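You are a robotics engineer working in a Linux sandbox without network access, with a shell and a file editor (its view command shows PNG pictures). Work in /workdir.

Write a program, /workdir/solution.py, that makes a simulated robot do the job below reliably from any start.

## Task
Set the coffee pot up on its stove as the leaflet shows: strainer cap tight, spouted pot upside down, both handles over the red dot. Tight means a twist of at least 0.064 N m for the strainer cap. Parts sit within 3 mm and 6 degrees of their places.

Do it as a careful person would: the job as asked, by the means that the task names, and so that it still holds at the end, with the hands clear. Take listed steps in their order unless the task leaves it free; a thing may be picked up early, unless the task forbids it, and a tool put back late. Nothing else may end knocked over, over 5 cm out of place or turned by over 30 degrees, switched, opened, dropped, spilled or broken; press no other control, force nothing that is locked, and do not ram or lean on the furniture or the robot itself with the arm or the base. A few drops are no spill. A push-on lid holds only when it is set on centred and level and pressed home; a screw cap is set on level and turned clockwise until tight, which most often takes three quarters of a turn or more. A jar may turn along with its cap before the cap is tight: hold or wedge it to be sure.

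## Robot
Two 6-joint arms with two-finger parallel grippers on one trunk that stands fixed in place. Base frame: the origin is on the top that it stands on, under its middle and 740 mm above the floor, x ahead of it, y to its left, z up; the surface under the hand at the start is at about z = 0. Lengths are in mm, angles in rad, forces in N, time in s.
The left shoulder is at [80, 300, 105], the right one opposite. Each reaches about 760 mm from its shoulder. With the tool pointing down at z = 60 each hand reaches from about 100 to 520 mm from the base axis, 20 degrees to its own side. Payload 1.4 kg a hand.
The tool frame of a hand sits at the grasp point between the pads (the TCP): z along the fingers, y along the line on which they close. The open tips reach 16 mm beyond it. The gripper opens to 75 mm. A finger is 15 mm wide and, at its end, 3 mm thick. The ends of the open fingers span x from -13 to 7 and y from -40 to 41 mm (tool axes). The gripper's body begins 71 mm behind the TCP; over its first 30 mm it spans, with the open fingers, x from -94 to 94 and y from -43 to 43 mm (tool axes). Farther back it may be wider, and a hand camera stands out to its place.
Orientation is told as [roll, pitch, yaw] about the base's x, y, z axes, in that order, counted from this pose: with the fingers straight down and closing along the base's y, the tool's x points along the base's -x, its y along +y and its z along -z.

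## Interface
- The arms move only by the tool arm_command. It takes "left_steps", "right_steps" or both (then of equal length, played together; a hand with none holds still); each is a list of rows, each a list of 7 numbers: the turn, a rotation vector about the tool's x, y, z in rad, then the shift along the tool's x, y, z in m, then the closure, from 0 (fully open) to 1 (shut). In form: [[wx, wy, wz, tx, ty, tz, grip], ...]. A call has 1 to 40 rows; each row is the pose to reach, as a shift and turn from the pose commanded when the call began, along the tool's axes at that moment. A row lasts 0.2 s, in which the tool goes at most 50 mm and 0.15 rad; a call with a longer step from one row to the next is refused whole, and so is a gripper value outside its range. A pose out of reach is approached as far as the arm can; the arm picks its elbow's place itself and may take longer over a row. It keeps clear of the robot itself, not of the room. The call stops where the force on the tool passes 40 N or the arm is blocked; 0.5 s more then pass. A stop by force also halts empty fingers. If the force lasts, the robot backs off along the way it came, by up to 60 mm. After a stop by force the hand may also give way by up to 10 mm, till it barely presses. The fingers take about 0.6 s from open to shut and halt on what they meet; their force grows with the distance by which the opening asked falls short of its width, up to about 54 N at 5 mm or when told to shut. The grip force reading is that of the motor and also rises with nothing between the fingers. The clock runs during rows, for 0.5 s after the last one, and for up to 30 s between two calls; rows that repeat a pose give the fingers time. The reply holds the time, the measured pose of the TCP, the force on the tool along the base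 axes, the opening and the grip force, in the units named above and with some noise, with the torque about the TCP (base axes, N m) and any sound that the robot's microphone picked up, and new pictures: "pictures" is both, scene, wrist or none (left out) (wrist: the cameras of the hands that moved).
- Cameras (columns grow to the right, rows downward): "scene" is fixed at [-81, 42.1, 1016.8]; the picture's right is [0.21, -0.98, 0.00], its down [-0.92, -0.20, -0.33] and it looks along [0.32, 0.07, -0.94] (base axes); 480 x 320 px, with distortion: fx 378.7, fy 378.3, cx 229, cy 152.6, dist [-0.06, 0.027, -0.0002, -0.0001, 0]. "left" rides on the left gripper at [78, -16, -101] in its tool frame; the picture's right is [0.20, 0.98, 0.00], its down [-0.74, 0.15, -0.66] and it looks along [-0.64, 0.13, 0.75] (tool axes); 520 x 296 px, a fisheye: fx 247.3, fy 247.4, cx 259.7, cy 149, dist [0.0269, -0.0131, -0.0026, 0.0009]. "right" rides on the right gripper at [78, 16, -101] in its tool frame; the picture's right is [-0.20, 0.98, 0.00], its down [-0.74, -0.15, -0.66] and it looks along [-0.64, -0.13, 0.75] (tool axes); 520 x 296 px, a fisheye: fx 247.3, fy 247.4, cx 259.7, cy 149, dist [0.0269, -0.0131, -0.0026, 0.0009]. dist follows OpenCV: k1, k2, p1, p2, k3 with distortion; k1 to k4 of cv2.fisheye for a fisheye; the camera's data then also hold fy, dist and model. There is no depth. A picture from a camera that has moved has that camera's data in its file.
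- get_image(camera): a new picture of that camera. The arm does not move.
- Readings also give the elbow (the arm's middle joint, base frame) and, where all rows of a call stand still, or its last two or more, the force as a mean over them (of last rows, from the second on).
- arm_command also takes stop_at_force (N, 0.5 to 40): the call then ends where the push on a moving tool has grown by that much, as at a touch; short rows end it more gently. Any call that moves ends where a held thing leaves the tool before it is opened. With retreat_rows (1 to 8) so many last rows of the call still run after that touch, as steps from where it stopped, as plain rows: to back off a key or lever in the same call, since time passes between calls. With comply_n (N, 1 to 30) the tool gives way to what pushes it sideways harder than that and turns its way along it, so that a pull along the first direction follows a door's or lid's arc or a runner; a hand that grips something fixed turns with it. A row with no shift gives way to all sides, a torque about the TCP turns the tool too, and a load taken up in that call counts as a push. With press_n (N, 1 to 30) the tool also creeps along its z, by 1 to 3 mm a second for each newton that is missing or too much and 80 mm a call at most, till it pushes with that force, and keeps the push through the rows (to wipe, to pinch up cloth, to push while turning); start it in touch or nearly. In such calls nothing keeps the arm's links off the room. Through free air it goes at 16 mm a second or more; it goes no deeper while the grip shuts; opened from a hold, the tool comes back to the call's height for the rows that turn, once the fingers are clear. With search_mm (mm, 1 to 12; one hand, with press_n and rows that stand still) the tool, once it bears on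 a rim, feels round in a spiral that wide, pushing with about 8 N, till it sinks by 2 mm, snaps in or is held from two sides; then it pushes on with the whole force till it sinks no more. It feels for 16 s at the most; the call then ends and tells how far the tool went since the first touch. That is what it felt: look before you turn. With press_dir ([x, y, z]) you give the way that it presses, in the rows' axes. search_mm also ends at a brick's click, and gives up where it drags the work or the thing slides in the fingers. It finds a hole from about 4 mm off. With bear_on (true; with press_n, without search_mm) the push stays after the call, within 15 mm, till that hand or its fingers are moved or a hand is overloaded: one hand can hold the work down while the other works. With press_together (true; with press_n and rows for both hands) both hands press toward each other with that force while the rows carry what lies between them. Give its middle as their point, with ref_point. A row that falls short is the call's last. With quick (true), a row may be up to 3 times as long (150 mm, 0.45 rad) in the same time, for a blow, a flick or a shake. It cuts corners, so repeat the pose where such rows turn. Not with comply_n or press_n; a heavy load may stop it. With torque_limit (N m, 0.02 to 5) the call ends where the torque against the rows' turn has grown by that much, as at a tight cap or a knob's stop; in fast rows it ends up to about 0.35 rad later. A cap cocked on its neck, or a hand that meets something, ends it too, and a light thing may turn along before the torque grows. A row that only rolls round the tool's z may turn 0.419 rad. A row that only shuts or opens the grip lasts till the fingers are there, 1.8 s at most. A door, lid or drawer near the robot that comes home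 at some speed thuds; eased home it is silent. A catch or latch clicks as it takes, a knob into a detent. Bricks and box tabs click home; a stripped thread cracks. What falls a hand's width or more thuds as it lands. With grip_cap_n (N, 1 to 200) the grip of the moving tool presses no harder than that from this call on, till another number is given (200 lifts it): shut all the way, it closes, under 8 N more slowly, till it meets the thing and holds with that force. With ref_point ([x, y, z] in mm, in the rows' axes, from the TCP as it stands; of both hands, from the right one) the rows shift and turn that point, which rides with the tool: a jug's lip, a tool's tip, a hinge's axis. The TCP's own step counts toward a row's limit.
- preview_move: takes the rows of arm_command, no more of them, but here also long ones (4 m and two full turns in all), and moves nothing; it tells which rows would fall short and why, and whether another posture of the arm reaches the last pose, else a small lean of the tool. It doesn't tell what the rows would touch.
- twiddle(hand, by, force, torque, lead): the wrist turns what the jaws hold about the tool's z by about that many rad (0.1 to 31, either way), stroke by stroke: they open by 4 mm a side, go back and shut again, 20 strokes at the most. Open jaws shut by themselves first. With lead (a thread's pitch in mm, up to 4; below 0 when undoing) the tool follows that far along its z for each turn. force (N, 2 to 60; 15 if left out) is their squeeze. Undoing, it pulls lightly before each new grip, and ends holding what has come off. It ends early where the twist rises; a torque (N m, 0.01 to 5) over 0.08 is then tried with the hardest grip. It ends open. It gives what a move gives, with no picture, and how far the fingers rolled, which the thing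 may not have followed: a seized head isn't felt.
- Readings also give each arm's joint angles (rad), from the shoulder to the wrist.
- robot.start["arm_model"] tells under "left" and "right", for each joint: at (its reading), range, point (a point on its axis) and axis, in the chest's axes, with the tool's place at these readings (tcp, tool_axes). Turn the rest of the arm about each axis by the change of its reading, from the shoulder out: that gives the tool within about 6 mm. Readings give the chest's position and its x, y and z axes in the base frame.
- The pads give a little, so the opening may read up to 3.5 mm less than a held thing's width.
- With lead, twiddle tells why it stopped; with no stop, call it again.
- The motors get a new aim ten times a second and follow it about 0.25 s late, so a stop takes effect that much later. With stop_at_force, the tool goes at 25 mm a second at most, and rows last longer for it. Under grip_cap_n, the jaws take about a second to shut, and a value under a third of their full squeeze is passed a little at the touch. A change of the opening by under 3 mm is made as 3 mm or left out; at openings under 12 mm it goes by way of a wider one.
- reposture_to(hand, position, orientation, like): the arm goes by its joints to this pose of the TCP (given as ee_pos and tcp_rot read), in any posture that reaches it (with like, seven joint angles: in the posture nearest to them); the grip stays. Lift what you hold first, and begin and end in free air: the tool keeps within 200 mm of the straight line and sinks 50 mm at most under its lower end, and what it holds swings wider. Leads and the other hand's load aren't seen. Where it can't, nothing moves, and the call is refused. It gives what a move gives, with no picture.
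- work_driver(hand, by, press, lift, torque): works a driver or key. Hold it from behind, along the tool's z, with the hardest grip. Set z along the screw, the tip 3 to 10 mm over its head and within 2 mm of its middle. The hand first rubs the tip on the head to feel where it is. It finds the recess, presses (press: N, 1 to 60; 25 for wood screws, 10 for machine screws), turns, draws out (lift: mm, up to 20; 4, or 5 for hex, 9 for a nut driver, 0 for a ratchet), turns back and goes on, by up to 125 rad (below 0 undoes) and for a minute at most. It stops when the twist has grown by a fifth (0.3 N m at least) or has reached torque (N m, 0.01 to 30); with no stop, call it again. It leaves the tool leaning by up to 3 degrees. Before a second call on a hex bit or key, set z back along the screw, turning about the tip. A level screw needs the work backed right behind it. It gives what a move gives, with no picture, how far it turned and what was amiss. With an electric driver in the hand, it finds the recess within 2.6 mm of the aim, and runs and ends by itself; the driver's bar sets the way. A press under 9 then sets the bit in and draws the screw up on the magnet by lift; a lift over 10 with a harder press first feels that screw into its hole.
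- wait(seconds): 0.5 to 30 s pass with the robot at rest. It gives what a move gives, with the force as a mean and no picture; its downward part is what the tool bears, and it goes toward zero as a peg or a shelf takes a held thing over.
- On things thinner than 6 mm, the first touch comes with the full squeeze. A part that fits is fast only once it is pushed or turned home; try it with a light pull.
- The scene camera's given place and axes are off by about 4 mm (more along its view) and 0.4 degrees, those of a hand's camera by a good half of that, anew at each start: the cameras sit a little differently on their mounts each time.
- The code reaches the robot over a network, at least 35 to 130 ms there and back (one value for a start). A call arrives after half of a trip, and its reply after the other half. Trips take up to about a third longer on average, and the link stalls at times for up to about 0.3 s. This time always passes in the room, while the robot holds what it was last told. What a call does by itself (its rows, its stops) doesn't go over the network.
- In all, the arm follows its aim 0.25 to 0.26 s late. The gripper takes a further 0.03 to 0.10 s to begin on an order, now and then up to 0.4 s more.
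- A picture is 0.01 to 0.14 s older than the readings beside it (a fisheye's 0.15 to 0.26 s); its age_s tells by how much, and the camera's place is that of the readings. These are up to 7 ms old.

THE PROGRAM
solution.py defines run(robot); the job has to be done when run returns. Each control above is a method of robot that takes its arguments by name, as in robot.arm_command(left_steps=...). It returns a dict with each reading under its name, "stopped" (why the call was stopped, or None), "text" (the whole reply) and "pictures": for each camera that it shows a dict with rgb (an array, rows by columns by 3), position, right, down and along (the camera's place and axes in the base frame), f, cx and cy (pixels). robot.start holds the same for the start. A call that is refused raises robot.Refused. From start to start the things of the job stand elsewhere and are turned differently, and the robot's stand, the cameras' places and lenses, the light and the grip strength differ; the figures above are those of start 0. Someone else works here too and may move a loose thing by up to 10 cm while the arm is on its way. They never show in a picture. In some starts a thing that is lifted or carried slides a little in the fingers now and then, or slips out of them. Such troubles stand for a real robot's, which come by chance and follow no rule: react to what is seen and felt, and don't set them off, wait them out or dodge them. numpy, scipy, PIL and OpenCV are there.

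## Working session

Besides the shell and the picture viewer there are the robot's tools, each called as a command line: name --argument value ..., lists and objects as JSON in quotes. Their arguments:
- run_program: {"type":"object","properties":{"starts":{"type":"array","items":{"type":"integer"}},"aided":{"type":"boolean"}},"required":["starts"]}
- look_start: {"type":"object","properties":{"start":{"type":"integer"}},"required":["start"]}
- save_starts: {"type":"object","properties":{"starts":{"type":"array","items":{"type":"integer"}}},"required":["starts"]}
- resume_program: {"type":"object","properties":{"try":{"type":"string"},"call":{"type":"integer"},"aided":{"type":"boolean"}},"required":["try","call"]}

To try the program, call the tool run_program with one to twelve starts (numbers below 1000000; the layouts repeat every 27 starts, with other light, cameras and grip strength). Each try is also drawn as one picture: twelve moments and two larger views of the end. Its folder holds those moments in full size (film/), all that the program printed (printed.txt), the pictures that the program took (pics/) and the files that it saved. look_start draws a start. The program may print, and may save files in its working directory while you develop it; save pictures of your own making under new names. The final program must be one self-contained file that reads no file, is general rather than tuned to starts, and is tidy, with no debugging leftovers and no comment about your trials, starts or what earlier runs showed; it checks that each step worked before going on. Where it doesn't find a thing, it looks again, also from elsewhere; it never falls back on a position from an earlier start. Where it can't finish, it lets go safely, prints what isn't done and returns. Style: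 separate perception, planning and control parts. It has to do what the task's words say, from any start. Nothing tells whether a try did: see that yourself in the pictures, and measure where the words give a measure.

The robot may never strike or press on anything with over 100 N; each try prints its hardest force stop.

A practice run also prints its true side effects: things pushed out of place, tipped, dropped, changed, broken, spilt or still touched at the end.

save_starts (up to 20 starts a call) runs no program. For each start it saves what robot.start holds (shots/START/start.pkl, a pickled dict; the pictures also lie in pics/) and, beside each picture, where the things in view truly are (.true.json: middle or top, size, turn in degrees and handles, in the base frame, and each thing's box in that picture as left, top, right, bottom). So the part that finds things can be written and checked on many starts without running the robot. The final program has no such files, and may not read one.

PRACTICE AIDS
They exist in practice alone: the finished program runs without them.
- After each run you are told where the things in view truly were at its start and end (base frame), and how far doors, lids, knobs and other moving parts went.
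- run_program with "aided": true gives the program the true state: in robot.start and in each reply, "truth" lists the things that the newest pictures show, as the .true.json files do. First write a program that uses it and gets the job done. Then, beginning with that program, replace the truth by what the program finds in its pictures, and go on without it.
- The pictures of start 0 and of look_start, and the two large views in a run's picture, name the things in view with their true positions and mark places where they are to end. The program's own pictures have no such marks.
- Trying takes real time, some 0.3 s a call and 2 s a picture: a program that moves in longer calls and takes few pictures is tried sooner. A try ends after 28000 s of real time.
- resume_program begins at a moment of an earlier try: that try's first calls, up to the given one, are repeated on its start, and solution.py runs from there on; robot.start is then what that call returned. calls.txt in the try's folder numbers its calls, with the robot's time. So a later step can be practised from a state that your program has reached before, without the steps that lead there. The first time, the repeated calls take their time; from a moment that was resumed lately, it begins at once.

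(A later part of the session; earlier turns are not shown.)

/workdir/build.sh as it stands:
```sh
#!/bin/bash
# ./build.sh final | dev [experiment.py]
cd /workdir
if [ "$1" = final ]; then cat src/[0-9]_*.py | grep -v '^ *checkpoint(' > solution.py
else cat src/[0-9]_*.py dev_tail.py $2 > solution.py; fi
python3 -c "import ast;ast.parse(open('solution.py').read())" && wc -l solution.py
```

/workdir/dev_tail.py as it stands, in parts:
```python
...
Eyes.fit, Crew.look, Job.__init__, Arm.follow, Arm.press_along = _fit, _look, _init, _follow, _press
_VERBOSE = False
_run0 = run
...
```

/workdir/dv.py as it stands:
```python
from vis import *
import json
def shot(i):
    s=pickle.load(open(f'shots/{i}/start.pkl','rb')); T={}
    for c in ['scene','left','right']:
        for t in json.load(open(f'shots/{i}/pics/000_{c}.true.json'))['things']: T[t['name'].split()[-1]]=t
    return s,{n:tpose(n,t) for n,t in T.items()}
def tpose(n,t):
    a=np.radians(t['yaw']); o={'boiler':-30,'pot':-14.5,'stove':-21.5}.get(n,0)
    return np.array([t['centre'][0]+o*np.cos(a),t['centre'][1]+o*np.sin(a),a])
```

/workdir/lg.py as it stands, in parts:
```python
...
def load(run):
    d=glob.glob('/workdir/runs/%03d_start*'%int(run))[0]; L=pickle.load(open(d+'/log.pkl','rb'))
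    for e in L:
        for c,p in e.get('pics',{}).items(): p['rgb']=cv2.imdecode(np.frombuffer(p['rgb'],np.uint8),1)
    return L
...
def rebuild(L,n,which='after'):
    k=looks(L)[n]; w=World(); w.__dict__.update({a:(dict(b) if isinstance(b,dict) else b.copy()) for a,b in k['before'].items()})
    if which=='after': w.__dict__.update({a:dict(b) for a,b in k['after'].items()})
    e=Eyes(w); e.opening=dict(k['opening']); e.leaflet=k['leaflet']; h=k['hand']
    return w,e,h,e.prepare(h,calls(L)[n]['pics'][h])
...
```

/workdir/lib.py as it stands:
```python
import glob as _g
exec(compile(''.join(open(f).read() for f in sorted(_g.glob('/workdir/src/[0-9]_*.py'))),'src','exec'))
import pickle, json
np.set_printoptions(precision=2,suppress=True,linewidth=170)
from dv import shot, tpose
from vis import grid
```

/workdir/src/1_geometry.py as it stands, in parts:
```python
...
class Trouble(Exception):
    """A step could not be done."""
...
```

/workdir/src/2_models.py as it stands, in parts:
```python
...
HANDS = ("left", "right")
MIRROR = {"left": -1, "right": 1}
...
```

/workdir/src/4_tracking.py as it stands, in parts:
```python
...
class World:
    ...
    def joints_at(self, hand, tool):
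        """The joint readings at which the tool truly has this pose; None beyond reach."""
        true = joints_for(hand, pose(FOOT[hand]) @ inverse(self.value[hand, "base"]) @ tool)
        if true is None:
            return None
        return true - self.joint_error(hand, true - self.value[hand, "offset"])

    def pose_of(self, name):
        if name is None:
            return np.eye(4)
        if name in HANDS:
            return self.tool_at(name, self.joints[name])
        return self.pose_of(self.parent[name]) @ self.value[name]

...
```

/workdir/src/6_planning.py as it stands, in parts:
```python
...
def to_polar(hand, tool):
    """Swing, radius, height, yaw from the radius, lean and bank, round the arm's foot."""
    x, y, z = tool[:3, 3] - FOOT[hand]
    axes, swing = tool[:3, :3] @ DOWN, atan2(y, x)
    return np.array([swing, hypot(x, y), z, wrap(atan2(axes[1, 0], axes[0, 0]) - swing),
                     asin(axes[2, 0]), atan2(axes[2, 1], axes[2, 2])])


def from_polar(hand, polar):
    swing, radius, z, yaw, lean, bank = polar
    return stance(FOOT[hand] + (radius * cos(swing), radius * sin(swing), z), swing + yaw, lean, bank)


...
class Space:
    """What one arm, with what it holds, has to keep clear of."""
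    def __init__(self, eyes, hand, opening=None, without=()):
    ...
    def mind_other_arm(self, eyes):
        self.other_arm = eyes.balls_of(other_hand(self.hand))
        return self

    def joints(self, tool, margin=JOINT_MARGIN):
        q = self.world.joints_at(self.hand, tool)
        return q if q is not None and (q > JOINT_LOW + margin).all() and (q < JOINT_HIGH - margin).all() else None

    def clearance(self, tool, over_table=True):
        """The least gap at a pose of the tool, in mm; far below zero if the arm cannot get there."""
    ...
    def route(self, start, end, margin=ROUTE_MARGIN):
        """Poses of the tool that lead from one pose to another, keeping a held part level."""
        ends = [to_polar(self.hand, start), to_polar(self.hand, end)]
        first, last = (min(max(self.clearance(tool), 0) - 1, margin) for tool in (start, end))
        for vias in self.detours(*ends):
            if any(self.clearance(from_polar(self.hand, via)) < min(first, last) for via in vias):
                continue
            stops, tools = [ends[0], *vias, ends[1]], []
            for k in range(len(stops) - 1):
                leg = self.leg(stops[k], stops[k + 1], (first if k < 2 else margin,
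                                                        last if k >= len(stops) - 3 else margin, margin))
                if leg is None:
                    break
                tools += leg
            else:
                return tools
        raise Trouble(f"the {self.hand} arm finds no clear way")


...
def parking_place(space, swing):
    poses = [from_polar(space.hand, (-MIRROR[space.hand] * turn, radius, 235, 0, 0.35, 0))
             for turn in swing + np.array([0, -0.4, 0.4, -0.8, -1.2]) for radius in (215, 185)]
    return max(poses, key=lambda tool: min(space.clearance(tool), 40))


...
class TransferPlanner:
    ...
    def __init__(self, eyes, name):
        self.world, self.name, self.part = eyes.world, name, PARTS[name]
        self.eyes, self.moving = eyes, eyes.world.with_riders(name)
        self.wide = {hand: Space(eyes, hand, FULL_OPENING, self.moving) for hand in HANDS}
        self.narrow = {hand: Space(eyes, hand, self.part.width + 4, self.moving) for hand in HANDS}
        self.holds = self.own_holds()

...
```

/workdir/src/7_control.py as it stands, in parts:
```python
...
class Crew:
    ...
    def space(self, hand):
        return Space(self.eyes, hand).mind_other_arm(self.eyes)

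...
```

```bash
cd /workdir && cat src/4_tracking.py src/5_eyes.py
```

```text
# ======================================================================================
# Perception: fitting a thing's edges in a close picture
# ======================================================================================

# pose: the thing in the camera's frame. information, pull: the normal equations of a twist
# from that pose. support: the share of the edges that was found. surprise: the squared
# distance from the guess, in standard deviations.
Fit = namedtuple("Fit", "pose information pull support count surprise")

# These edges show only against some backgrounds or from close by, so they count for no support.
FAINT = ("foot", "close")


class Outline:
    """The points on a thing's edges that can be seen from an eye, in the thing's frame."""

    def __init__(self, edges, eye, is_on_table):
        parts = []
        for group, edge in enumerate(edges):
            points, outward = edge.points, edge.outward
            if edge.side == "rod":
                outward = unit(np.cross(edge.tangent, eye - points)) * outward.sum(1)[:, None]
                points = points + outward
            view = unit(eye - points)
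            facing = (view * unit(outward)).sum(1)
            is_seen = {"far": facing < -0.02, "near": facing > 0.05, "foot": (facing > 0.05) & (not is_on_table),
                       "close": norm(eye - points) < 170}.get(edge.side, facing < 2)
            is_seen &= (view[:, 2] > 0.1) | (edge.side == "rod")
            labels = np.tile([group, edge.channel, edge.sign, edge.side in FAINT], (len(points), 1))
            points = points + edge.drift * facing[:, None] * outward
            parts.append(np.hstack([points, outward, edge.tangent, labels])[is_seen])
        self.rows = np.vstack(parts)

    def keep(self, which):
        self.rows = self.rows[which]

    @property
    def points(self):
        return self.rows[:, :3]

    @property
    def groups(self):
        return self.rows[:, 9].astype(int)

    @property
    def is_faint(self):
        return self.rows[:, 12] > 0

    def trace(self, picture, in_camera):
        """The points' pixels, their normals, and how a twist moves them along these."""
        points = carry(in_camera, self.points)
        pixels = picture.pixels(points)
        slopes = np.stack([picture.pixels(points + 0.1 * axis) - pixels for axis in in_camera[:3, :3].T], -1) * 10
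        along = unit(np.einsum("nij,nj->ni", slopes, self.rows[:, 6:9]))
        normals = along[:, ::-1] * (1, -1)
        normals *= np.sign(np.einsum("ni,nij,nj->n", normals, slopes, self.rows[:, 3:6]))[:, None]
        shifts = np.einsum("ni,nij->nj", normals, slopes)
        return pixels, normals, np.hstack([shifts, np.cross(self.points, shifts)])

    def steps(self, picture, pixels, normals, reach):
        """Offsets along the normals, and at each the step in the picture that the edge should make."""
        offsets = np.arange(-reach - 3, reach + 3.1, 0.5)
        spots = (pixels[:, None, None] + offsets[:, None, None] * normals[:, None, None]
                 + np.array([[-1], [0], [1]]) * (normals[:, ::-1] * (1, -1))[:, None, None])
        profiles = np.zeros(spots.shape[:2])
        for channel in set(self.rows[:, 10]):
            which = self.rows[:, 10] == channel
            profiles[which] = sample(picture.channels[int(channel)], spots[which]).mean(-1)
        signs = self.rows[:, 11:12]
        steps = np.where(signs == 0, 6 * gaussian_filter1d(profiles, 1.8, axis=1, order=2),
                         2 * signs * gaussian_filter1d(profiles, 1.4, axis=1, order=1))
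        return offsets[6:-6], (steps * (sample(picture.usable, spots[:, :, 1]) > 0.99))[:, 6:-6]


def best_twist(offsets, steps, slopes, spread):
    """Searches, by ever closer random draws, for the twist that lays the most points on edges."""
    random = np.random.default_rng(0)
    merit = np.clip(steps / 9, 0, 1)
    root = np.linalg.cholesky(spread + 1e-10 * np.eye(6))
    slopes = slopes @ root
    draws = np.vstack([np.zeros(6), 1.3 * random.normal(size=(2500, 6))])
    for blur in (3, 2, 1.5, 1, 0.5):
        cells = np.round((slopes @ draws.T - offsets[0]) * 2).astype(int).clip(-1, len(offsets))
        table = np.pad(gaussian_filter1d(merit, blur, axis=1), ((0, 0), (0, 1)))
        scores = np.take_along_axis(table, cells, 1).sum(0) - 0.25 * (draws ** 2).sum(1)
        best = draws[np.argsort(-scores)[:25]]
        jitter = random.multivariate_normal(np.zeros(6), 0.4 * np.cov(best.T) + 1e-4 * np.eye(6), 500)
        draws = np.vstack([best, np.repeat(best, 20, 0) + jitter])
    return root @ draws[0]


def nearest_edges(offsets, steps):
    """For each point the offset of the best step near it, and whether there is one."""
    rows = np.arange(len(steps))
    inner = steps[:, 1:-1]
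    is_peak = (inner >= steps[:, :-2]) & (inner > steps[:, 2:]) & (inner > 3.5)
    peak = np.argmax(is_peak * inner * np.exp(-0.5 * (offsets[1:-1] / 1.2) ** 2), 1)
    before, top, after = (steps[rows, peak + k] for k in range(3))
    fine = 0.25 * (before - after) / np.minimum(before - 2 * top + after, -1e-6)
    return np.where(is_peak[rows, peak], offsets[peak + 1] + fine, 9.0), is_peak[rows, peak]


def fit_edges(picture, outline, guess, spread):
    """Fits an outline, from a guess of its pose in the camera with a covariance."""
    pixels, normals, slopes = outline.trace(picture, guess)
    doubt = np.sqrt(np.einsum("ni,ij,nj->n", slopes, spread, slopes).max())
    fitted = guess
    if doubt > 0.5:
        reach = int(min(3.5 * doubt + 2, 20))
        fitted = guess @ from_twist(best_twist(*outline.steps(picture, pixels, normals, reach), slopes, spread))
    biases = np.eye(outline.groups.max() + 1)[outline.groups]
    for tolerance in (1.5, 1.0, 0.6, 0.45, 0.45):
        pixels, normals, slopes = outline.trace(picture, fitted)
        misses, is_found = nearest_edges(*outline.steps(picture, pixels, normals, 3))
        weights = is_found / (1 + (misses / tolerance) ** 2) / 0.6 ** 2
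        columns = np.hstack([slopes, 0.2 * biases, 0.1 * normals])
        normal = (columns.T * weights) @ np.column_stack([columns, misses])
        side = np.linalg.solve(normal[6:, 6:-1] + np.eye(len(normal) - 6), normal[6:])
        reduced = normal[:6] - normal[:6, 6:-1] @ side
        information, pull = reduced[:, :6], reduced[:, -1]
        moved = to_twist(inverse(guess) @ fitted)
        twist = np.linalg.solve(np.eye(6) + spread @ information, spread @ pull - moved)
        fitted, pull = fitted @ from_twist(twist), pull - information @ twist
    moved = to_twist(inverse(guess) @ fitted)
    surprise = moved @ np.linalg.solve(spread + 1e-10 * np.eye(6), moved)
    is_shown = (sample(picture.usable, pixels) > 0.99) & ~outline.is_faint
    support = (np.abs(misses[is_shown]) < 0.8).sum() / max(is_shown.sum(), 10)
    return Fit(fitted, information, pull, support, int(is_shown.sum()), surprise)


# ======================================================================================
# Perception: the estimate of where everything truly is
# ======================================================================================

def spread_of(across, up, tilt, yaw):
    return np.array([across, across, up, tilt, tilt, yaw])


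JOINT_PLAY = np.array([0.002, 0.002, 0.002, 0.004, 0.004, 0.004])
ARM_ERRORS = {
    "base": spread_of(15, 6, 0.015, 0.012), "camera": np.array([2, 2, 2, 0.004, 0.004, 0.004]),
    "offset": np.array([0.03, 0.03, 0.03, 0.05, 0.05, 0.05]), "play": JOINT_PLAY,
    "gain": np.full(6, 0.003), "sag": np.array([0, 0.004, 0.004, 0.01, 0.01, 0.01])}


def gravity_torques(tool, points, axes):
    """Roughly what the arm's own weight puts on each joint, in N m."""
    centres = np.array([(points[1] + points[2]) / 2, (points[2] + points[3]) / 2, points[3], points[4],
                        0.6 * points[5] + 0.4 * tool[:3, 3]])
    weights = np.array([0.01, 0.009, 0.004, 0.004, 0.008])
    beyond = np.triu(np.ones((6, 5)), -1) * weights
    levers = beyond @ centres - beyond.sum(1)[:, None] * points
    return levers[:, 0] * axes[:, 1] - levers[:, 1] * axes[:, 0]


class World:
    """A Kalman filter over the arms' errors and the things' poses.

    Each thing is kept in the frame of its parent: the table (None), a hand or another thing.
    """

    def __init__(self):
        names = [(hand, kind) for hand in HANDS for kind in ARM_ERRORS] + list(THINGS)
        self.slot = {name: slice(6 * k, 6 * k + 6) for k, name in enumerate(names)}
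        self.covariance = np.zeros((6 * len(names), 6 * len(names)))
        self.joints, self.parent, self.value = {}, {}, {}
        for hand, kind in names[:-len(THINGS)]:
            self.value[hand, kind] = np.zeros(6)
            self.loosen((hand, kind), ARM_ERRORS[kind])
        for hand in HANDS:
            self.parent[hand, "base"], self.value[hand, "base"] = None, pose(FOOT[hand])
            self.parent[hand, "camera"], self.value[hand, "camera"] = hand, CAMERA_IN_TOOL[hand]
        for hand in HANDS:
            # Straight ahead of its foot an arm reads its position within a few millimetres.
            ahead = pose(FOOT[hand] + (300, 0, 90), DOWN)
            self.joints[hand] = joints_for(hand, ahead)
            self.correct(hand, None, ahead, np.diag([1, 1, 1, 0, 0, 0]) / 3 ** 2)

    # --- reading the estimate

    def things(self):
        return [name for name in THINGS if name in self.parent]

    def held_by(self, hand):
        return next((name for name in self.things() if self.parent[name] == hand), None)

    def with_riders(self, name):
        """A thing and all that it carries."""
        return [name] + [rider for other in self.things() if self.parent[other] == name
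                         for rider in self.with_riders(other)]

    def joint_terms(self, hand, q):
        return {"offset": 1.0, "play": 1.0, "gain": q - (0, 0.3, 1.3, 1.2, pi / 2, 0),
                "sag": gravity_torques(*arm_chain(hand, q))}

    def joint_error(self, hand, q):
        return sum(term * self.value[hand, kind] for kind, term in self.joint_terms(hand, q).items())

    def tool_at(self, hand, q):
        """The true pose of the tool at these joint readings."""
        return self.value[hand, "base"] @ pose(-FOOT[hand]) @ tool_pose(hand, q + self.joint_error(hand, q))

    def joints_at(self, hand, tool):
        """The joint readings at which the tool truly has this pose; None beyond reach."""
        true = joints_for(hand, pose(FOOT[hand]) @ inverse(self.value[hand, "base"]) @ tool)
        if true is None:
            return None
        return true - self.joint_error(hand, true - self.value[hand, "offset"])

    def pose_of(self, name):
        if name is None:
            return np.eye(4)
        if name in HANDS:
            return self.tool_at(name, self.joints[name])
        return self.pose_of(self.parent[name]) @ self.value[name]

    def slopes_of(self, name):
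        """How the errors of the estimate twist a frame, in its own axes."""
        if name is None:
            return np.zeros((6, len(self.covariance)))
        if name in HANDS:
            q = self.joints[name]
            true = q + self.joint_error(name, q)
            tool = tool_pose(name, true)
            slopes = adjoint(inverse(tool) @ pose(FOOT[name])) @ self.slopes_of((name, "base"))
            by_joint = np.kron(np.eye(2), tool[:3, :3].T) @ jacobian(name, true)
            for kind, term in self.joint_terms(name, q).items():
                slopes[:, self.slot[name, kind]] = by_joint * term
            return slopes
        slopes = adjoint(inverse(self.value[name])) @ self.slopes_of(self.parent[name])
        slopes[:, self.slot[name]] += np.eye(6)
        return slopes

    def relative(self, name, seen_from):
        """The pose of one frame in another, with its slopes."""
        between = inverse(self.pose_of(seen_from)) @ self.pose_of(name)
        return between, self.slopes_of(name) - adjoint(inverse(between)) @ self.slopes_of(seen_from)

    def doubt(self, name, seen_from):
        slopes = self.relative(name, seen_from)[1]
        return slopes @ self.covariance @ slopes.T

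    # --- changing it

    def loosen(self, name, spread):
        self.covariance[self.slot[name], self.slot[name]] += np.diag(np.square(spread))

    def put(self, name, parent, local, spread):
        """Forgets what was known of a thing's pose and starts anew."""
        self.parent[name], self.value[name] = parent, local
        self.covariance[self.slot[name]] = self.covariance[:, self.slot[name]] = 0
        self.loosen(name, spread)

    def hand_over(self, name, parent):
        """From now on the thing moves with another parent."""
        local, slopes = self.relative(name, parent)
        change = np.eye(len(self.covariance))
        change[self.slot[name]] = slopes
        self.covariance = change @ self.covariance @ change.T
        self.parent[name], self.value[name] = parent, local

    def rest(self, name, height, play):
        """Takes in that a part stands level on its parent, at a height and about on its axis."""
        seated = upright(z=height, yaw=yaw_of(self.value[name]))
        self.correct(name, self.parent[name], seated, np.diag(spread_of(play, 0.25, 0.003, np.inf) ** -2))

    def move_joints(self, hand, q):
        """Takes in new readings. The play in a joint is renewed as it turns."""
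        kept = np.exp(-np.abs(q - self.joints[hand]) / 0.15)
        slot = self.slot[hand, "play"]
        self.joints[hand] = q
        self.value[hand, "play"] = self.value[hand, "play"] * kept
        self.covariance[slot] *= kept[:, None]
        self.covariance[:, slot] *= kept
        self.loosen((hand, "play"), JOINT_PLAY * np.sqrt(1 - kept ** 2))

    def correct(self, name, seen_from, measured, information, pull=np.zeros(6)):
        """Takes in a measurement of one frame's pose in another."""
        total = np.zeros(len(self.covariance))
        for _ in range(3):
            between, slopes = self.relative(name, seen_from)
            miss = to_twist(inverse(between) @ measured) + slopes @ total
            shared = self.covariance @ slopes.T
            gain = shared @ np.linalg.inv(np.eye(6) + information @ slopes @ shared)
            change = gain @ (information @ miss + pull) - total
            total += change
            for key, value in self.value.items():
                step = change[self.slot[key]]
                self.value[key] = value @ from_twist(step) if value.ndim == 2 else value + step
        self.covariance -= gain @ information @ shared.T
        self.covariance = (self.covariance + self.covariance.T) / 2


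# ======================================================================================
# Perception: from pictures to the estimate
# ======================================================================================

CANS = ("boiler", "pot")
TABLE_AREA = (-200, -860, 760, 860)
SEARCH_ORDER = {"stove": 0.48, "burner": 0.28, "boiler": 0.45, "pot": 0.45, "basket": 0.4, "cap": 0.38}
SLIPPED = spread_of(3, 4, 0.1, 0.12)


def on_table(across, yaw):
    """The doubt about a thing that stands on the table."""
    return spread_of(across, 0.05, 0.0005, yaw)


class Eyes:
    """Keeps the estimate up to date from pictures."""

    def __init__(self, world):
        self.world = world
        self.opening = dict.fromkeys(HANDS, FULL_OPENING)
        self.wood = {}
        self.leaflet = None
        self.confirmed = set()
        self.mistakes = []

    @property
    def fixtures(self):
        beside = [] if self.leaflet is None else [solid.placed(self.leaflet) for solid in LEAFLET_SOLIDS + [WALL]]
        return MAST + ARM_STANDS + beside

    def balls_of(self, hand):
        return arm_balls(hand, self.world.joints[hand], finger_balls(self.opening[hand]), self.world.pose_of(hand))

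    def solids_of(self, name):
        frame = self.world.pose_of(name)
        return [solid.placed(frame) for solid in THINGS[name].solids]

    def prepare(self, camera, data):
        """The picture, with what the robot and the fixtures hide marked in it."""
        picture = Picture(data, self.wood.get(camera))
        self.wood[camera] = picture.wood
        if camera in HANDS:
            self.world.move_joints(camera, joints_for(camera, picture.pose @ inverse(CAMERA_IN_TOOL[camera])))
            picture.pose = self.world.pose_of((camera, "camera"))
            picture.mask_fingers(inverse(self.world.value[camera, "camera"]), self.opening[camera])
        else:
            for hand in HANDS:
                picture.mask_balls(self.balls_of(hand))
            picture.mask_solids(MAST + ARM_STANDS)
        return picture

    def find_leaflet(self, picture):
        found = find(picture, picture.materials(), LEAFLET_PATCHES, (-500, -1000, 1000, 1000), 12, 90, 0.2)[0]
        if found.score > 0.2:
            self.leaflet = upright(found.x, found.y, 0, found.yaw)

    def materials_in(self, picture):
        """The materials in a picture, but for those that are printed on the leaflet."""
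        usable = picture.usable.copy()
        if self.leaflet is not None:
            picture.mask_solids([solid.placed(self.leaflet) for solid in LEAFLET_SOLIDS])
        materials, picture.usable = picture.materials(), usable
        return materials

    def scan(self, picture, doubt):
        """Searches the whole table for the things that are not known yet."""
        materials, fixtures = self.materials_in(picture), SolidSet(self.fixtures)
        for name in [name for name in SEARCH_ORDER if name not in self.world.things()]:
            kinds = CANS if name in CANS else [name]
            finds = [found for kind in kinds for found in find(
                picture, materials, THINGS[kind].patches, TABLE_AREA, 4, 48 if THINGS[kind].has_yaw else 1, count=5)]
            for found in sorted(finds, reverse=True):
                place = upright(found.x, found.y, 0, found.yaw)
                is_mistake = any(other in kinds and norm(spot - place[:2, 3]) < 30 for other, spot in self.mistakes)
                if (found.score > SEARCH_ORDER[name] and not is_mistake and not self.is_taken(place, name)
                        and fixtures.distances(np.array([[found.x, found.y, 15]])).min() > 10):
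                    self.world.put(name, None, place, on_table(doubt, 0.12))
                    break

    def forget(self, name):
        """Gives up a thing's place. A find that was never confirmed is not taken again."""
        if name not in self.confirmed:
            self.mistakes.append((name, self.world.pose_of(name)[:2, 3]))
        for lost in self.world.with_riders(name):
            self.confirmed.discard(lost)
            del self.world.parent[lost]

    def unevenness(self, picture, name):
        """How mottled a can's top is: the boiler is open there, the pot shows its flat bottom."""
        points = np.vstack([ring(radius, 60, radius) for radius in range(3, 25, 3)])
        pixels = picture.project(carry(self.world.pose_of(name), points))
        is_shown = sample(picture.usable, pixels) > 0.99
        light = np.log(sample(cv2.GaussianBlur(picture.channels[BLUE], (0, 0), 1), pixels, 1.0))[is_shown]
        x, y, _ = points[is_shown].T
        terms = np.column_stack([x ** 0, x, y, x * x, x * y, y * y])
        return np.abs(light - terms @ np.linalg.lstsq(terms, light, rcond=None)[0]).mean()

    def outline_of(self, name, picture, in_camera):
        """The thing's edges that nothing hides."""
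        eye = inverse(in_camera)[:3, 3]
        outline = Outline(THINGS[name].edges, eye, self.world.parent[name] is None)
        points = carry(picture.pose @ in_camera, outline.points)
        is_hidden = sample(picture.usable, picture.project(points)) < 0.5 if len(points) else np.zeros(0, bool)
        for solid in THINGS[name].solids:
            is_hidden |= solid.hides(outline.points, eye, -1.5)
        for other in set(self.world.things()) - {name}:
            for solid in self.solids_of(other):
                is_hidden |= solid.hides(points, picture.pose[:3, 3], 0.5)
        outline.keep(~is_hidden)
        return outline

    def fit(self, name, picture, guess, spread):
        outline = self.outline_of(name, picture, guess)
        if (~outline.is_faint).sum() < 12 or norm(guess[:3, 3]) > 450:
            return None
        return fit_edges(picture, outline, guess, spread)

    def observe(self, hand, picture, wanted):
        """Fits what a hand's picture shows, and searches for the wanted things. Returns those found."""
        world, seen = self.world, set()
        for name in dict.fromkeys([*wanted, *(name for name in THINGS if name in self.confirmed)]):
            is_loose = world.parent[name] is None
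            is_sure = np.trace(world.doubt(name, (hand, "camera"))[:3, :3]) < 8 ** 2
            is_seen = (is_sure or not is_loose) and self.follow(hand, picture, name)
            if not is_seen and name in wanted:
                is_seen = self.seek(hand, picture, name) if is_loose else self.follow(hand, picture, name, SLIPPED)
            if is_seen:
                seen.add(name)
        return seen

    def follow(self, hand, picture, name, shift=np.zeros(6)):
        """Fits a thing about where it is expected, allowing for a shift. Tells whether it is there."""
        world, camera = self.world, (hand, "camera")
        picture.pose = world.pose_of(camera)
        fit = self.fit(name, picture, world.relative(name, camera)[0], world.doubt(name, camera) + np.diag(shift ** 2))
        if fit is None or fit.support < (0.7 if shift.any() else 0.5) or fit.surprise > 30:
            return False
        world.loosen(name, shift)
        world.correct(name, camera, fit.pose, fit.information, fit.pull)
        return True

    def seek(self, hand, picture, name, reach=130):
        """Searches the table round a thing's last place for it, and fits it there."""
        world, camera, thing = self.world, (hand, "camera"), THINGS[name]
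        picture.pose = world.pose_of(camera)
        x, y = world.pose_of(name)[:2, 3]
        for found in find(picture, self.materials_in(picture), thing.patches,
                          (x - reach, y - reach, x + reach, y + reach), 3, 60 if thing.has_yaw else 1, count=3):
            place = upright(found.x, found.y, 0, found.yaw if thing.has_yaw else yaw_of(world.pose_of(name)))
            if found.score < 0.2 or self.is_taken(place, name):
                continue
            guess = inverse(picture.pose) @ place
            fit = self.fit(name, picture, guess, self.spread_after_find(name, camera, guess))
            if fit and fit.support > 0.55:
                miss = to_twist(inverse(world.relative(name, camera)[0]) @ fit.pose)
                expected = world.doubt(name, camera) + np.diag(spread_of(0.5, 2, 0.03, 0.03) ** 2)
                if miss @ np.linalg.solve(expected, miss) > 16:
                    world.put(name, None, place, on_table(60, 0.6))
                world.correct(name, camera, fit.pose, fit.information, fit.pull)
                return True
        return False

    def is_taken(self, place, name):
        """Whether another thing is known to be there."""
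        solids = [solid for other in self.world.things() if other != name and self.world.parent[other] is None
                  for solid in self.solids_of(other)]
        return bool(solids) and SolidSet(solids).distances(carry(place, [(0, 0, 10)])).min() < 12

    def spread_after_find(self, name, camera, guess):
        """What stays in doubt once it is known where in the picture a thing shows."""
        top = pose((0, 0, THINGS[name].patches[0][1][0, 2]))
        ray = inverse(guess @ top)[:3, 3]
        across = (np.eye(3) - np.outer(unit(ray), unit(ray))) @ adjoint(inverse(top))[:3]
        information = across.T @ across / 3 ** 2 + np.diag([0, 0, 0, 0, 0, 1 / 0.08 ** 2])
        spread = self.world.doubt(name, camera) + np.diag(on_table(60, 0.6) ** 2)
        return np.linalg.solve(np.eye(6) + spread @ information, spread)
```

```bash
cd /workdir && cat src/3_perception.py; cat lg.py; ls runs; cat runs/017*/printed.txt | tail -50
```

```text
# ======================================================================================
# Perception: pictures
# ======================================================================================

def ramp(values, start, end):
    return np.clip((values - start) / (end - start), 0, 1)


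def sample(image, pixels, outside=0.0):
    pixels = np.asarray(pixels, np.float32)
    rows = pixels.reshape(len(pixels), -1, 2)
    return cv2.remap(image, rows[..., 0], rows[..., 1], cv2.INTER_LINEAR,
                     borderValue=outside).reshape(pixels.shape[:-1])


class Picture:
    """A picture with its lens, balanced on the colour of the table."""

    def __init__(self, data, usual_wood=None):
        axes = np.array([data["right"], data["down"], data["along"]], float).T
        self.pose = pose(data["position"], Rotation.from_matrix(axes).as_matrix())
        self.focal = np.array([data["f"], data.get("fy", data["f"])])
        self.centre = np.array([data["cx"], data["cy"]])
        self.distortion = np.array(data.get("dist", np.zeros(5)), float)
        self.is_fisheye = data.get("model") == "fisheye"
        rgb = np.asarray(data["rgb"], np.float32) + 4
        self.wood = self.table_colour(rgb, usual_wood)
        self.balanced = rgb / self.wood
        red, green, blue = np.moveaxis(self.balanced * np.float32([165, 135, 95]), -1, 0)
        self.channels = [(red + 2 * green + blue) / 4, red - blue, red - green, blue.copy()]
        self.usable = np.ones(rgb.shape[:2], np.float32)
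        if self.is_fisheye:
            rows, columns = np.indices(rgb.shape[:2])
            self.usable[np.hypot(columns - self.centre[0], rows - self.centre[1]) > 250] = 0

    @staticmethod
    def table_colour(rgb, usual):
        red, green, blue = np.moveaxis(rgb, -1, 0)
        tint, hue = (red - blue) / (red + blue), (green - blue) / np.maximum(red - blue, 1)
        wood = (tint > 0.13) & (tint < 0.45) & (hue > 0.48) & (hue < 0.9) & (green > 70)
        if wood.mean() < 0.05:
            return np.float32([169, 139, 99]) if usual is None else usual
        return np.median(rgb[wood], axis=0)

    def pixels(self, points):
        """Where points, given in the camera's frame, show; far outside where they cannot."""
        x, y, z = np.moveaxis(points, -1, 0)
        k = self.distortion
        if self.is_fisheye:
            radius = np.hypot(x, y) + 1e-9
            angle = np.arctan2(radius, z)
            square = angle ** 2
            scale = angle * (1 + square * (k[0] + square * (k[1] + square * (k[2] + square * k[3])))) / radius
            flat, is_seen = np.stack([x * scale, y * scale], -1), angle < 1.4
        else:
            x, y = x / np.maximum(z, 1), y / np.maximum(z, 1)
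            square = x * x + y * y
            scale = 1 + square * (k[0] + square * (k[1] + square * k[4]))
            flat = np.stack([x * scale + 2 * k[2] * x * y + k[3] * (square + 2 * x * x),
                             y * scale + 2 * k[3] * x * y + k[2] * (square + 2 * y * y)], -1)
            is_seen = square < 2.2
        return np.where(is_seen[..., None], flat * self.focal + self.centre, -999.0)

    def project(self, points):
        return self.pixels(carry(inverse(self.pose), points))

    def mask_hull(self, points, grow=0):
        """Marks the hull of points, given in the camera's frame, as of no use."""
        pixels = self.pixels(points)
        pixels = pixels[pixels[:, 0] > -900]
        if len(pixels) > 2:
            hull = cv2.convexHull(np.round(pixels).astype(np.int32))
            cv2.fillConvexPoly(self.usable, hull, 0)
            if grow:
                cv2.polylines(self.usable, [hull], True, 0, 2 * grow)

    def mask_balls(self, balls):
        for *centre, radius in balls:
            centre = carry(inverse(self.pose), centre)
            if centre[2] > 1.5 * radius:
                self.mask_hull(centre + ring(radius, 0, 10))

    def mask_solids(self, solids):
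        for solid in solids:
            self.mask_hull(carry(inverse(self.pose), solid.outline()))

    def mask_fingers(self, tool_in_camera, opening):
        for side, k in itertools.product((-1, 1), range(len(FINGER_PROFILE) - 1)):
            corners = [(x, side * (opening / 2 + y), z) for z, back, front, thick in FINGER_PROFILE[k:k + 2]
                       for x in (back, front) for y in (0, thick)]
            self.mask_hull(carry(tool_in_camera, corners), grow=4)
        self.mask_hull(carry(tool_in_camera, lattice((-98, 10), range(-70, 71, 20), (-66, -90))))

    def materials(self):
        """For each material, from -1 to 1 how well a pixel agrees with it; 0 where hidden."""
        red, green, blue = np.moveaxis(np.log(cv2.GaussianBlur(self.balanced, (0, 0), 0.5)), -1, 0)
        light, cold = green, blue - red
        reddish = red - green + 0.35 * cold
        metal = ramp(cold, 0.2, 0.4)
        brown = ramp(reddish, 0.02, 0.06) * ramp(light, -0.1, -0.35) * ramp(cold, 0.48, 0.36)
        black = ramp(light, -0.35, -0.75)
        brass = ramp(cold, -0.05, -0.28) * ramp(reddish, 0.1, 0.03)
        chances = {
            "metal": metal, "thin metal": ramp(cold, 0.04, 0.2), "bright metal": metal * ramp(light, -0.55, -0.25),
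            "brown": brown, "black": black, "brass": brass, "red": ramp(reddish, 0.12, 0.24),
            "wood": ramp(cold, 0.32, 0.14) * (1 - black) * ramp(reddish, 0.09, 0.05) * (1 - 0.5 * brass)}
        return {name: ((2 * chance - 1) * self.usable).astype(np.float32)
                for name, chance in chances.items()}


# ======================================================================================
# Perception: finding things by their colours
# ======================================================================================

Find = namedtuple("Find", "score x y yaw")


def find(picture, materials, patches, area, step, turns, strictness=0.5, count=1):
    """The best places on the table, within (x0, y0, x1, y1), for a set of coloured patches."""
    margin = int(max(norm(points[:, :2]).max() for _, points in patches) / step) + 2
    xs, ys = np.arange(area[0], area[2], step), np.arange(area[1], area[3], step)
    grid = np.stack(np.meshgrid(area[0] + step * np.arange(-margin, len(xs) + margin),
                                area[1] + step * np.arange(-margin, len(ys) + margin), [0.0],
                                indexing="ij"), -1)[:, :, 0]
    layers = {(material, z): sample(materials[material], picture.project(grid + (0, 0, z)))
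              for material, points in patches for z in set(points[:, 2])}
    best, best_yaw = np.full((len(xs), len(ys)), -1.0), np.zeros((len(xs), len(ys)))
    for yaw in np.arange(turns) * 2 * pi / turns:
        agreements = []
        for material, points in patches:
            cells = np.round(carry(upright(yaw=yaw), points) / step).astype(int) + margin
            agreements.append(sum(layers[material, z][i:i + len(xs), j:j + len(ys)]
                                  for (i, j, _), z in zip(cells, points[:, 2])) / len(points))
        score = (1 - strictness) * np.mean(agreements, 0) + strictness * np.min(agreements, 0)
        best_yaw[score > best] = yaw
        best = np.maximum(best, score)
    best = cv2.GaussianBlur(best, (0, 0), 0.7)
    finds = []
    for _ in range(count):
        i, j = np.unravel_index(best.argmax(), best.shape)
        finds.append(Find(float(best[i, j]), xs[i], ys[j], best_yaw[i, j]))
        best[np.hypot(*np.meshgrid(xs - xs[i], ys - ys[j], indexing="ij")) < 45] = -1
    return finds


from lib import *
import glob,sys
def load(run):
    d=glob.glob('/workdir/runs/%03d_start*'%int(run))[0]; L=pickle.load(open(d+'/log.pkl','rb'))
    for e in L:
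        for c,p in e.get('pics',{}).items(): p['rgb']=cv2.imdecode(np.frombuffer(p['rgb'],np.uint8),1)
    return L
def calls(L): return {e['n']:e for e in L if 'reply' in e}
def looks(L): return {e['n']:e for e in L if e['call']=='look'}
def truth(e):
    out={}
    for t in e['reply'].get('truth') or []:
        n=t['name'].split()[-1]; out[n]=np.r_[tpose(n,t)[:2],t['foot_top_z'],t['yaw'],t['tilt']]
    return out
def rebuild(L,n,which='after'):
    k=looks(L)[n]; w=World(); w.__dict__.update({a:(dict(b) if isinstance(b,dict) else b.copy()) for a,b in k['before'].items()})
    if which=='after': w.__dict__.update({a:dict(b) for a,b in k['after'].items()})
    e=Eyes(w); e.opening=dict(k['opening']); e.leaflet=k['leaflet']; h=k['hand']
    return w,e,h,e.prepare(h,calls(L)[n]['pics'][h])
def draw(L,n,scale=1,over=True):
    c=calls(L)[n]; im=cv2.resize(list(c['pics'].values())[0]['rgb'][...,::-1],None,fx=scale,fy=scale,interpolation=cv2.INTER_CUBIC).copy()
    if n in looks(L) and over:
        w,e,h,p=rebuild(L,n)
        for name in w.things():
            g=w.relative(name,(h,'camera'))[0]; o=e.outline_of(name,p,g)
            for u in p.pixels(carry(g,o.points)): cv2.circle(im,tuple(int(x) for x in ((u+.5)*scale-.5)*8),8 if scale>1 else 5,(0,255,0),-1,cv2.LINE_AA,3)
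    cv2.putText(im,str(n),(40,20),0,.6,(255,0,255),2); return im
if __name__=='__main__':
    L=load(sys.argv[1]); ns=[int(x) for x in sys.argv[2].split(',')]; sc=float(sys.argv[3]) if len(sys.argv)>3 else 1
    for n in ns: print(n,{k:v.round(0).tolist() for k,v in truth(calls(L)[n]).items() if k!='leaflet'} if len(sys.argv)>4 else '')
    cv2.imwrite('v/a.png',grid([draw(L,n,sc) for n in ns],3 if sc<=1 else 2))
002_start1
004_start0
005_start26
006_start26
007_start26
010_start1
011_start1
012_start1
013_start1
014_start1
015_start1
016_start1
017_start1
#0 checkpoint the burner in its ring
#6 confirm l stove | sto 0.91/112/2  
#7 calibrate l stove | sto 0.90/112/3  
#8 calibrate l stove | sto 0.94/133/1  
#9 calibrate l stove | sto 0.87/133/1  
#10 confirm l boiler | boi 0.98/64/1 sto 0.80/15/0  
#11 confirm l basket | bas 0.88/86/2 sto 0.98/100/6 boi 1.00/14/3  
#12 confirm l cap | cap 0.89/64/2  
#14 calibrate r stove | sto 0.90/133/9 boi 0.95/76/3 bas 0.80/49/3  
#15 calibrate r stove | sto 0.98/122/1 boi 0.95/88/2 bas 0.86/50/4  
#16 calibrate r stove | sto 0.98/121/1 boi 1.00/20/0 bas 0.78/92/1  
#17 confirm r burner | bur 1.00/32/1 sto 0.23/13/3 boi 0.92/85/1  
#18 confirm r pot | pot 0.95/76/4 sto 0.90/60/1 bur 1.00/32/0 boi 0.93/73/1  
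Setback: a pose is out of the right arm's reach
Setback: a pose is out of the right arm's reach
Setback: a pose is out of the right arm's reach
Setback: a pose is out of the right arm's reach
Setback: a pose is out of the right arm's reach
Setback: a pose is out of the right arm's reach
Setback: a pose is out of the right arm's reach
Not done: the burner in its ring; the boiler on the posts; the basket in the boiler; the cap tight; the boiler's handle over the dot; the pot on top; the pot's handle over the dot
The hands may not be clear: a pose is out of the right arm's reach
END
```

```bash
cd /workdir && cat lib.py | head -40; cat > t_a.py <<'E'
from lg import *
L=load(17); w,e,h,p=rebuild(L,18)
print(w.joints)
for hand in HANDS:
    sp=Space(e,hand).mind_other_arm(e)
    tool=parking_place(sp,0.5)
    print(hand,to_polar(hand,w.pose_of(hand)),to_polar(hand,tool),sp.clearance(tool), sp.clearance(w.pose_of(hand)))
    r=sp.route(w.pose_of(hand),tool,25)
    for t in r: print(w.joints_at(hand,t), sp.clearance(t))
E
python3 t_a.py
```

```text
import glob as _g
exec(compile(''.join(open(f).read() for f in sorted(_g.glob('/workdir/src/[0-9]_*.py'))),'src','exec'))
import pickle, json
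np.set_printoptions(precision=2,suppress=True,linewidth=170)
from dv import shot, tpose
from vis import grid
{'left': array([-0.467, -0.241,  1.575,  1.49 ,  1.591,  0.065]), 'right': array([ 0.978, -0.159,  1.951,  1.25 ,  1.56 , -0.085])}
left [  0.498 214.645 235.669   0.003   0.356   0.004] [  0.5  215.   235.     0.     0.35   0.  ] 41.67497919067239 41.54434509150849
[-0.472 -0.236  1.573  1.492  1.585  0.059] 41.67497919067239
right [  1.068 219.552 126.582   0.008   0.201   0.005] [ -0.5  215.   235.     0.     0.35   0.  ] -1000.0 35.261228161897506
[ 0.928 -0.172  1.967  1.231  1.562 -0.067] 35.296305825981236
[ 0.878 -0.186  1.982  1.211  1.566 -0.048] 35.49759756284233
[ 0.829 -0.2    1.998  1.191  1.57  -0.028] 35.86727946204026
[ 0.78  -0.214  2.014  1.172  1.575 -0.008] 36.40665438102047
[ 0.733 -0.229  2.03   1.152  1.581  0.012] 35.64096146554567
[ 0.686 -0.243  2.047  1.133  1.588  0.033] 34.674639245456746
[ 0.639 -0.258  2.063  1.113  1.597  0.054] 33.86682457173957
[ 0.594 -0.273  2.08   1.094  1.606  0.076] 33.223261575252735
[ 0.549 -0.287  2.097  1.075  1.616  0.098] 32.74896531436039
[ 0.505 -0.302  2.113  1.057  1.628  0.121] 32.4481203340853
[ 0.462 -0.317  2.13   1.038  1.64   0.144] 32.32399096014109
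[ 0.42  -0.332  2.147  1.02   1.654  0.167] 32.37884744246092
[ 0.378 -0.347  2.164  1.003  1.669  0.19 ] 32.61391139810438
[ 0.338 -0.362  2.181  0.986  1.685  0.214] 33.029323022924146
[ 0.298 -0.377  2.198  0.969  1.702  0.238] 33.624131332954306
[ 0.259 -0.392  2.214  0.953  1.72   0.263] 34.3963073834022
[ 0.22  -0.406  2.231  0.938  1.74   0.288] 34.97894687691728
[ 0.183 -0.42   2.247  0.923  1.761  0.313] 34.01864594670883
[ 0.147 -0.434  2.263  0.909  1.783  0.338] 33.21455386561581
[ 0.111 -0.448  2.279  0.895  1.806  0.364] 32.57042392107
[ 0.076 -0.461  2.294  0.883  1.83   0.39 ] 32.089369521837355
[ 0.042 -0.473  2.309  0.871  1.856  0.416] 31.77381826619836
[ 0.009 -0.485  2.324  0.86   1.883  0.442] 31.62547827957067
[-0.024 -0.497  2.338  0.85   1.91   0.469] 31.64531797365565
[-0.055 -0.508  2.352  0.841  1.939  0.497] 31.276854904559002
[-0.086 -0.518  2.366  0.833  1.969  0.525] 30.753797375938206
[-0.116 -0.527  2.379  0.825  2.     0.553] 30.264274155050714
[-0.146 -0.536  2.391  0.819  2.032  0.582] 29.81434949225664
[-0.175 -0.543  2.403  0.814  2.064  0.611] 29.41018731722906
[-0.204 -0.549  2.414  0.811  2.097  0.641] 29.057985880128626
[-0.232 -0.555  2.425  0.808  2.131  0.672] 28.763905975239823
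[-0.259 -0.559  2.435  0.807  2.166  0.703] 28.533993473530643
[-0.285 -0.558  2.388  0.846  2.108  0.649] 28.587723683175085
[-0.309 -0.551  2.339  0.887  2.052  0.597] 28.984555028594826
[-0.332 -0.538  2.286  0.929  1.998  0.546] 29.672150096635676
[-0.354 -0.521  2.231  0.974  1.947  0.498] 30.59643334056682
[-0.373 -0.499  2.173  1.021  1.899  0.45 ] 31.70432756903523
[-0.39  -0.474  2.113  1.071  1.854  0.404] 32.94544897723523
[-0.404 -0.446  2.051  1.122  1.812  0.358] 34.273044497521795
[-0.416 -0.415  1.987  1.175  1.774  0.314] 35.644388881466455
[-0.426 -0.381  1.92   1.231  1.739  0.27 ] 37.020800817924226
[-0.433 -0.345  1.851  1.289  1.708  0.227] 38.36738914111538
[-0.438 -0.307  1.779  1.348  1.681  0.186] 39.652599584804534
[-0.44  -0.267  1.705  1.41   1.656  0.145] 40.847596020805526
[-0.44  -0.226  1.628  1.474  1.635  0.105] 41.92547280259802
[-0.438 -0.182  1.547  1.54   1.618  0.066] -1000.0
```

```bash
cd /workdir && python3 - <<'E'
import re
p='src/6_planning.py'; s=open(p).read()
s=s.replace('''    poses = [from_polar(space.hand, (-MIRROR[space.hand] * turn, radius, 235, 0, 0.35, 0))
             for turn in swing + np.array([0, -0.4, 0.4, -0.8, -1.2]) for radius in (215, 185)]''','''    poses = [from_polar(space.hand, (-MIRROR[space.hand] * turn, radius, 235, 0, 0.5, 0))
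             for turn in swing + np.array([0, -0.4, 0.4, -0.8, -1.2]) for radius in (235, 205)]''')
s=s.replace('''        ends = [to_polar(self.hand, start), to_polar(self.hand, end)]
        first''','''        if self.joints(end, 0.01) is None:
            raise Trouble(f"a pose is out of the {self.hand} arm's reach")
        ends = [to_polar(self.hand, start), to_polar(self.hand, end)]
        first''')
open(p,'w').write(s)
p='dev_tail.py'; s=open(p).read()
s=s.replace("_VERBOSE = False","""_tinit = Trouble.__init__
def _trouble(s, *a):
    Exception.__init__(s, *a); print('#%d TROUBLE' % _S['n'], a, '<'.join(f.name for f in _tb.extract_stack()[::-1][1:7]))
Trouble.__init__ = _trouble
_VERBOSE = False""")
open(p,'w').write(s)
E
python3 t_a.py | head -30; ./build.sh dev
```

```text
{'left': array([-0.467, -0.241,  1.575,  1.49 ,  1.591,  0.065]), 'right': array([ 0.978, -0.159,  1.951,  1.25 ,  1.56 , -0.085])}
left [  0.498 214.645 235.669   0.003   0.356   0.004] [ -0.3 235.  235.    0.    0.5   0. ] 39.98377083238921 41.54434509150849
[-0.419 -0.244  1.579  1.479  1.589  0.062] 41.47514425232458
[-0.372 -0.247  1.583  1.469  1.588  0.06 ] 41.40268104088025
[-0.325 -0.25   1.588  1.459  1.586  0.057] 41.32684113872895
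[-0.277 -0.253  1.592  1.449  1.585  0.055] 41.24751088108292
[-0.23  -0.256  1.597  1.438  1.583  0.052] 41.16457743479643
[-0.183 -0.259  1.602  1.428  1.581  0.049] 41.07792899737379
[-0.136 -0.262  1.606  1.417  1.579  0.047] 40.98745501775116
[-0.089 -0.266  1.612  1.407  1.577  0.044] 40.89304643945357
[-0.042 -0.269  1.617  1.396  1.575  0.041] 40.794595966585774
[ 0.005 -0.273  1.622  1.385  1.573  0.039] 40.69199835297468
[ 0.052 -0.277  1.627  1.375  1.571  0.036] 40.58515071464447
[ 0.099 -0.28   1.633  1.364  1.569  0.033] 40.47395286567169
[ 0.146 -0.284  1.638  1.353  1.567  0.031] 40.35830767733489
[ 0.192 -0.288  1.644  1.343  1.564  0.028] 40.2381214603426
[ 0.239 -0.293  1.65   1.332  1.562  0.026] 40.11330436979338
[ 0.286 -0.297  1.656  1.321  1.56   0.023] 39.98377083238921
right [  1.068 219.552 126.582   0.008   0.201   0.005] [ -0.5 235.  235.    0.    0.5   0. ] 41.29472142639759 35.261228161897506
[ 0.932 -0.161  1.941  1.255  1.56  -0.082] 35.369881185169405
[ 0.886 -0.164  1.93   1.259  1.56  -0.079] 35.53692888603936
[ 0.84  -0.166  1.92   1.263  1.56  -0.075] 35.7626166468515
[ 0.794 -0.169  1.91   1.267  1.56  -0.071] 36.0470553450285
[ 0.749 -0.172  1.899  1.271  1.561 -0.067] 36.39022292333374
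[ 0.704 -0.174  1.889  1.275  1.562 -0.063] 36.79196695463433
[ 0.658 -0.177  1.879  1.279  1.562 -0.059] 37.252008143962414
[ 0.613 -0.179  1.869  1.283  1.563 -0.055] 37.769944694869466
[ 0.569 -0.182  1.859  1.287  1.564 -0.051] 38.345257453593035
[ 0.524 -0.184  1.849  1.291  1.566 -0.046] 38.97731573378283
[ 0.479 -0.187  1.839  1.294  1.567 -0.041] 39.66538371672466
2134 solution.py
```

run_program --starts '[1]' --aided true

```text
start 1: the program ran to its end; ended at 721 s after 286 calls; force stops 0; side effects: none; picture: runs/018_start1/film.png
truly, at the start (base frame, mm): spirit stove middle [143.0, 92.0, 34.0], turned 98.0 degrees; brass burner middle [341.0, -121.0, 12.0], turned -50.0 degrees; water boiler middle [291.0, 65.0, 30.0], turned 70.0 degrees; coffee basket middle [266.0, 242.0, 34.0], turned 114.0 degrees; spouted pot middle [171.0, -64.0, 30.0], turned 165.0 degrees; strainer cap middle [442.0, 293.0, 6.0], turned -19.0 degrees; leaflet middle [612.0, 154.0, 133.0], turned -87.0 degrees
truly, at the end (base frame, mm): spirit stove middle [142.0, 93.0, 34.0], turned 98.0 degrees; brass burner middle [146.0, 71.0, 28.0], turned -42.0 degrees; water boiler middle [145.0, 102.0, 86.0], turned 92.0 degrees; coffee basket middle [146.0, 72.0, 100.0], turned 33.0 degrees; spouted pot middle [171.0, -64.0, 30.0], turned 165.0 degrees; strainer cap middle [146.0, 72.0, 130.0], turned -141.0 degrees; leaflet middle [612.0, 154.0, 133.0], turned -87.0 degrees
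ach_for<bring<place<straighten
Setback: the boiler is not where it was
#270 confirm l boiler | boi 0.88/24/0 sto 0.84/45/0 bas 0.81/21/1 cap 0.66/64/1 pot 1.00/22/0   MISS [ 0.5 -1.5  0.1] y-5.4 t0.3 true [ 0.2 -1.1  0. ] y-6 t0
#271 straighten l boiler | boi 1.00/12/0 sto 0.95/98/0 bas 0.71/21/0 cap 0.98/64/1 pot 0.86/57/0   MISS [ 0.5 -1.5  0.1] y-5.4 t0.3 true [ 0.2 -1.1  0. ] y-6 t0
#272 straighten l boiler | boi 0.83/24/0 sto 0.89/45/0 bas 0.86/21/0 cap 0.70/64/0 pot 1.00/23/0   MISS [ 0.5 -1.5  0.1] y-5.4 t0.3 true [ 0.2 -1.1  0. ] y-6 t0
#273 check l boiler | sto 0.95/39/0 bas 0.79/19/0 cap 0.62/64/1 pot 0.95/55/0 NOT SEEN {'boiler'}  MISS [ 0.5 -1.5  0.1] y-5.4 t0.3 true [ 0.2 -1.1  0. ] y-6 t0
#273 TROUBLE ('the boiler is not where it was',) __init__<check<reach_for<bring<place<straighten
Setback: the boiler is not where it was
#276 confirm l boiler | boi 0.79/24/1 sto 0.82/44/0 bas 0.81/21/1 cap 0.69/64/0 pot 1.00/24/0   MISS [ 0.5 -1.5  0.1] y-5.4 t0.3 true [ 0.2 -1.1  0. ] y-6 t0
#277 straighten l boiler | boi 1.00/12/0 sto 0.97/100/0 bas 0.90/21/0 cap 0.92/64/1 pot 0.98/55/0   MISS [ 0.5 -1.4  0.2] y-5.4 t0.3 true [ 0.2 -1.1  0. ] y-6 t0
#278 straighten l boiler | boi 0.88/24/0 sto 0.87/46/0 bas 0.71/21/0 cap 0.72/64/1 pot 0.96/23/0   MISS [ 0.5 -1.4  0.2] y-5.4 t0.3 true [ 0.2 -1.1  0. ] y-6 t0
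#279 check l boiler | sto 0.90/39/0 bas 0.79/19/0 cap 0.64/64/0 pot 0.91/58/0 NOT SEEN {'boiler'}  MISS [ 0.5 -1.4  0.1] y-5.4 t0.3 true [ 0.2 -1.1  0. ] y-6 t0
#279 TROUBLE ('the boiler is not where it was',) __init__<check<reach_for<bring<place<straighten
Setback: the boiler is not where it was
#282 confirm l boiler | boi 0.92/24/0 sto 0.91/46/0 bas 0.76/21/1 cap 0.81/64/0 pot 1.00/21/0   MISS [ 0.5 -1.4  0.1] y-5.4 t0.3 true [ 0.2 -1.1  0. ] y-6 t0
#283 straighten l boiler | boi 1.00/12/0 sto 0.94/98/0 bas 0.81/21/0 cap 0.98/64/1 pot 1.00/57/0   MISS [ 0.6 -1.4  0.2] y-5.4 t0.3 true [ 0.2 -1.1  0. ] y-6 t0
#284 straighten l boiler | boi 0.83/24/0 sto 0.84/45/0 bas 0.86/21/0 cap 0.73/64/0 pot 0.91/23/0   MISS [ 0.6 -1.4  0.2] y-5.4 t0.3 true [ 0.2 -1.1  0. ] y-6 t0
#285 check l boiler | sto 0.95/40/0 bas 0.84/19/0 cap 0.67/64/1 pot 0.95/56/0 NOT SEEN {'boiler'}  MISS [ 0.6 -1.4  0.2] y-5.4 t0.3 true [ 0.2 -1.1  0. ] y-6 t0
#285 TROUBLE ('the boiler is not where it was',) __init__<check<reach_for<bring<place<straighten
Setback: the boiler is not where it was
Not done: the boiler's handle over the dot; the pot on top; the pot's handle over the dot
END
```

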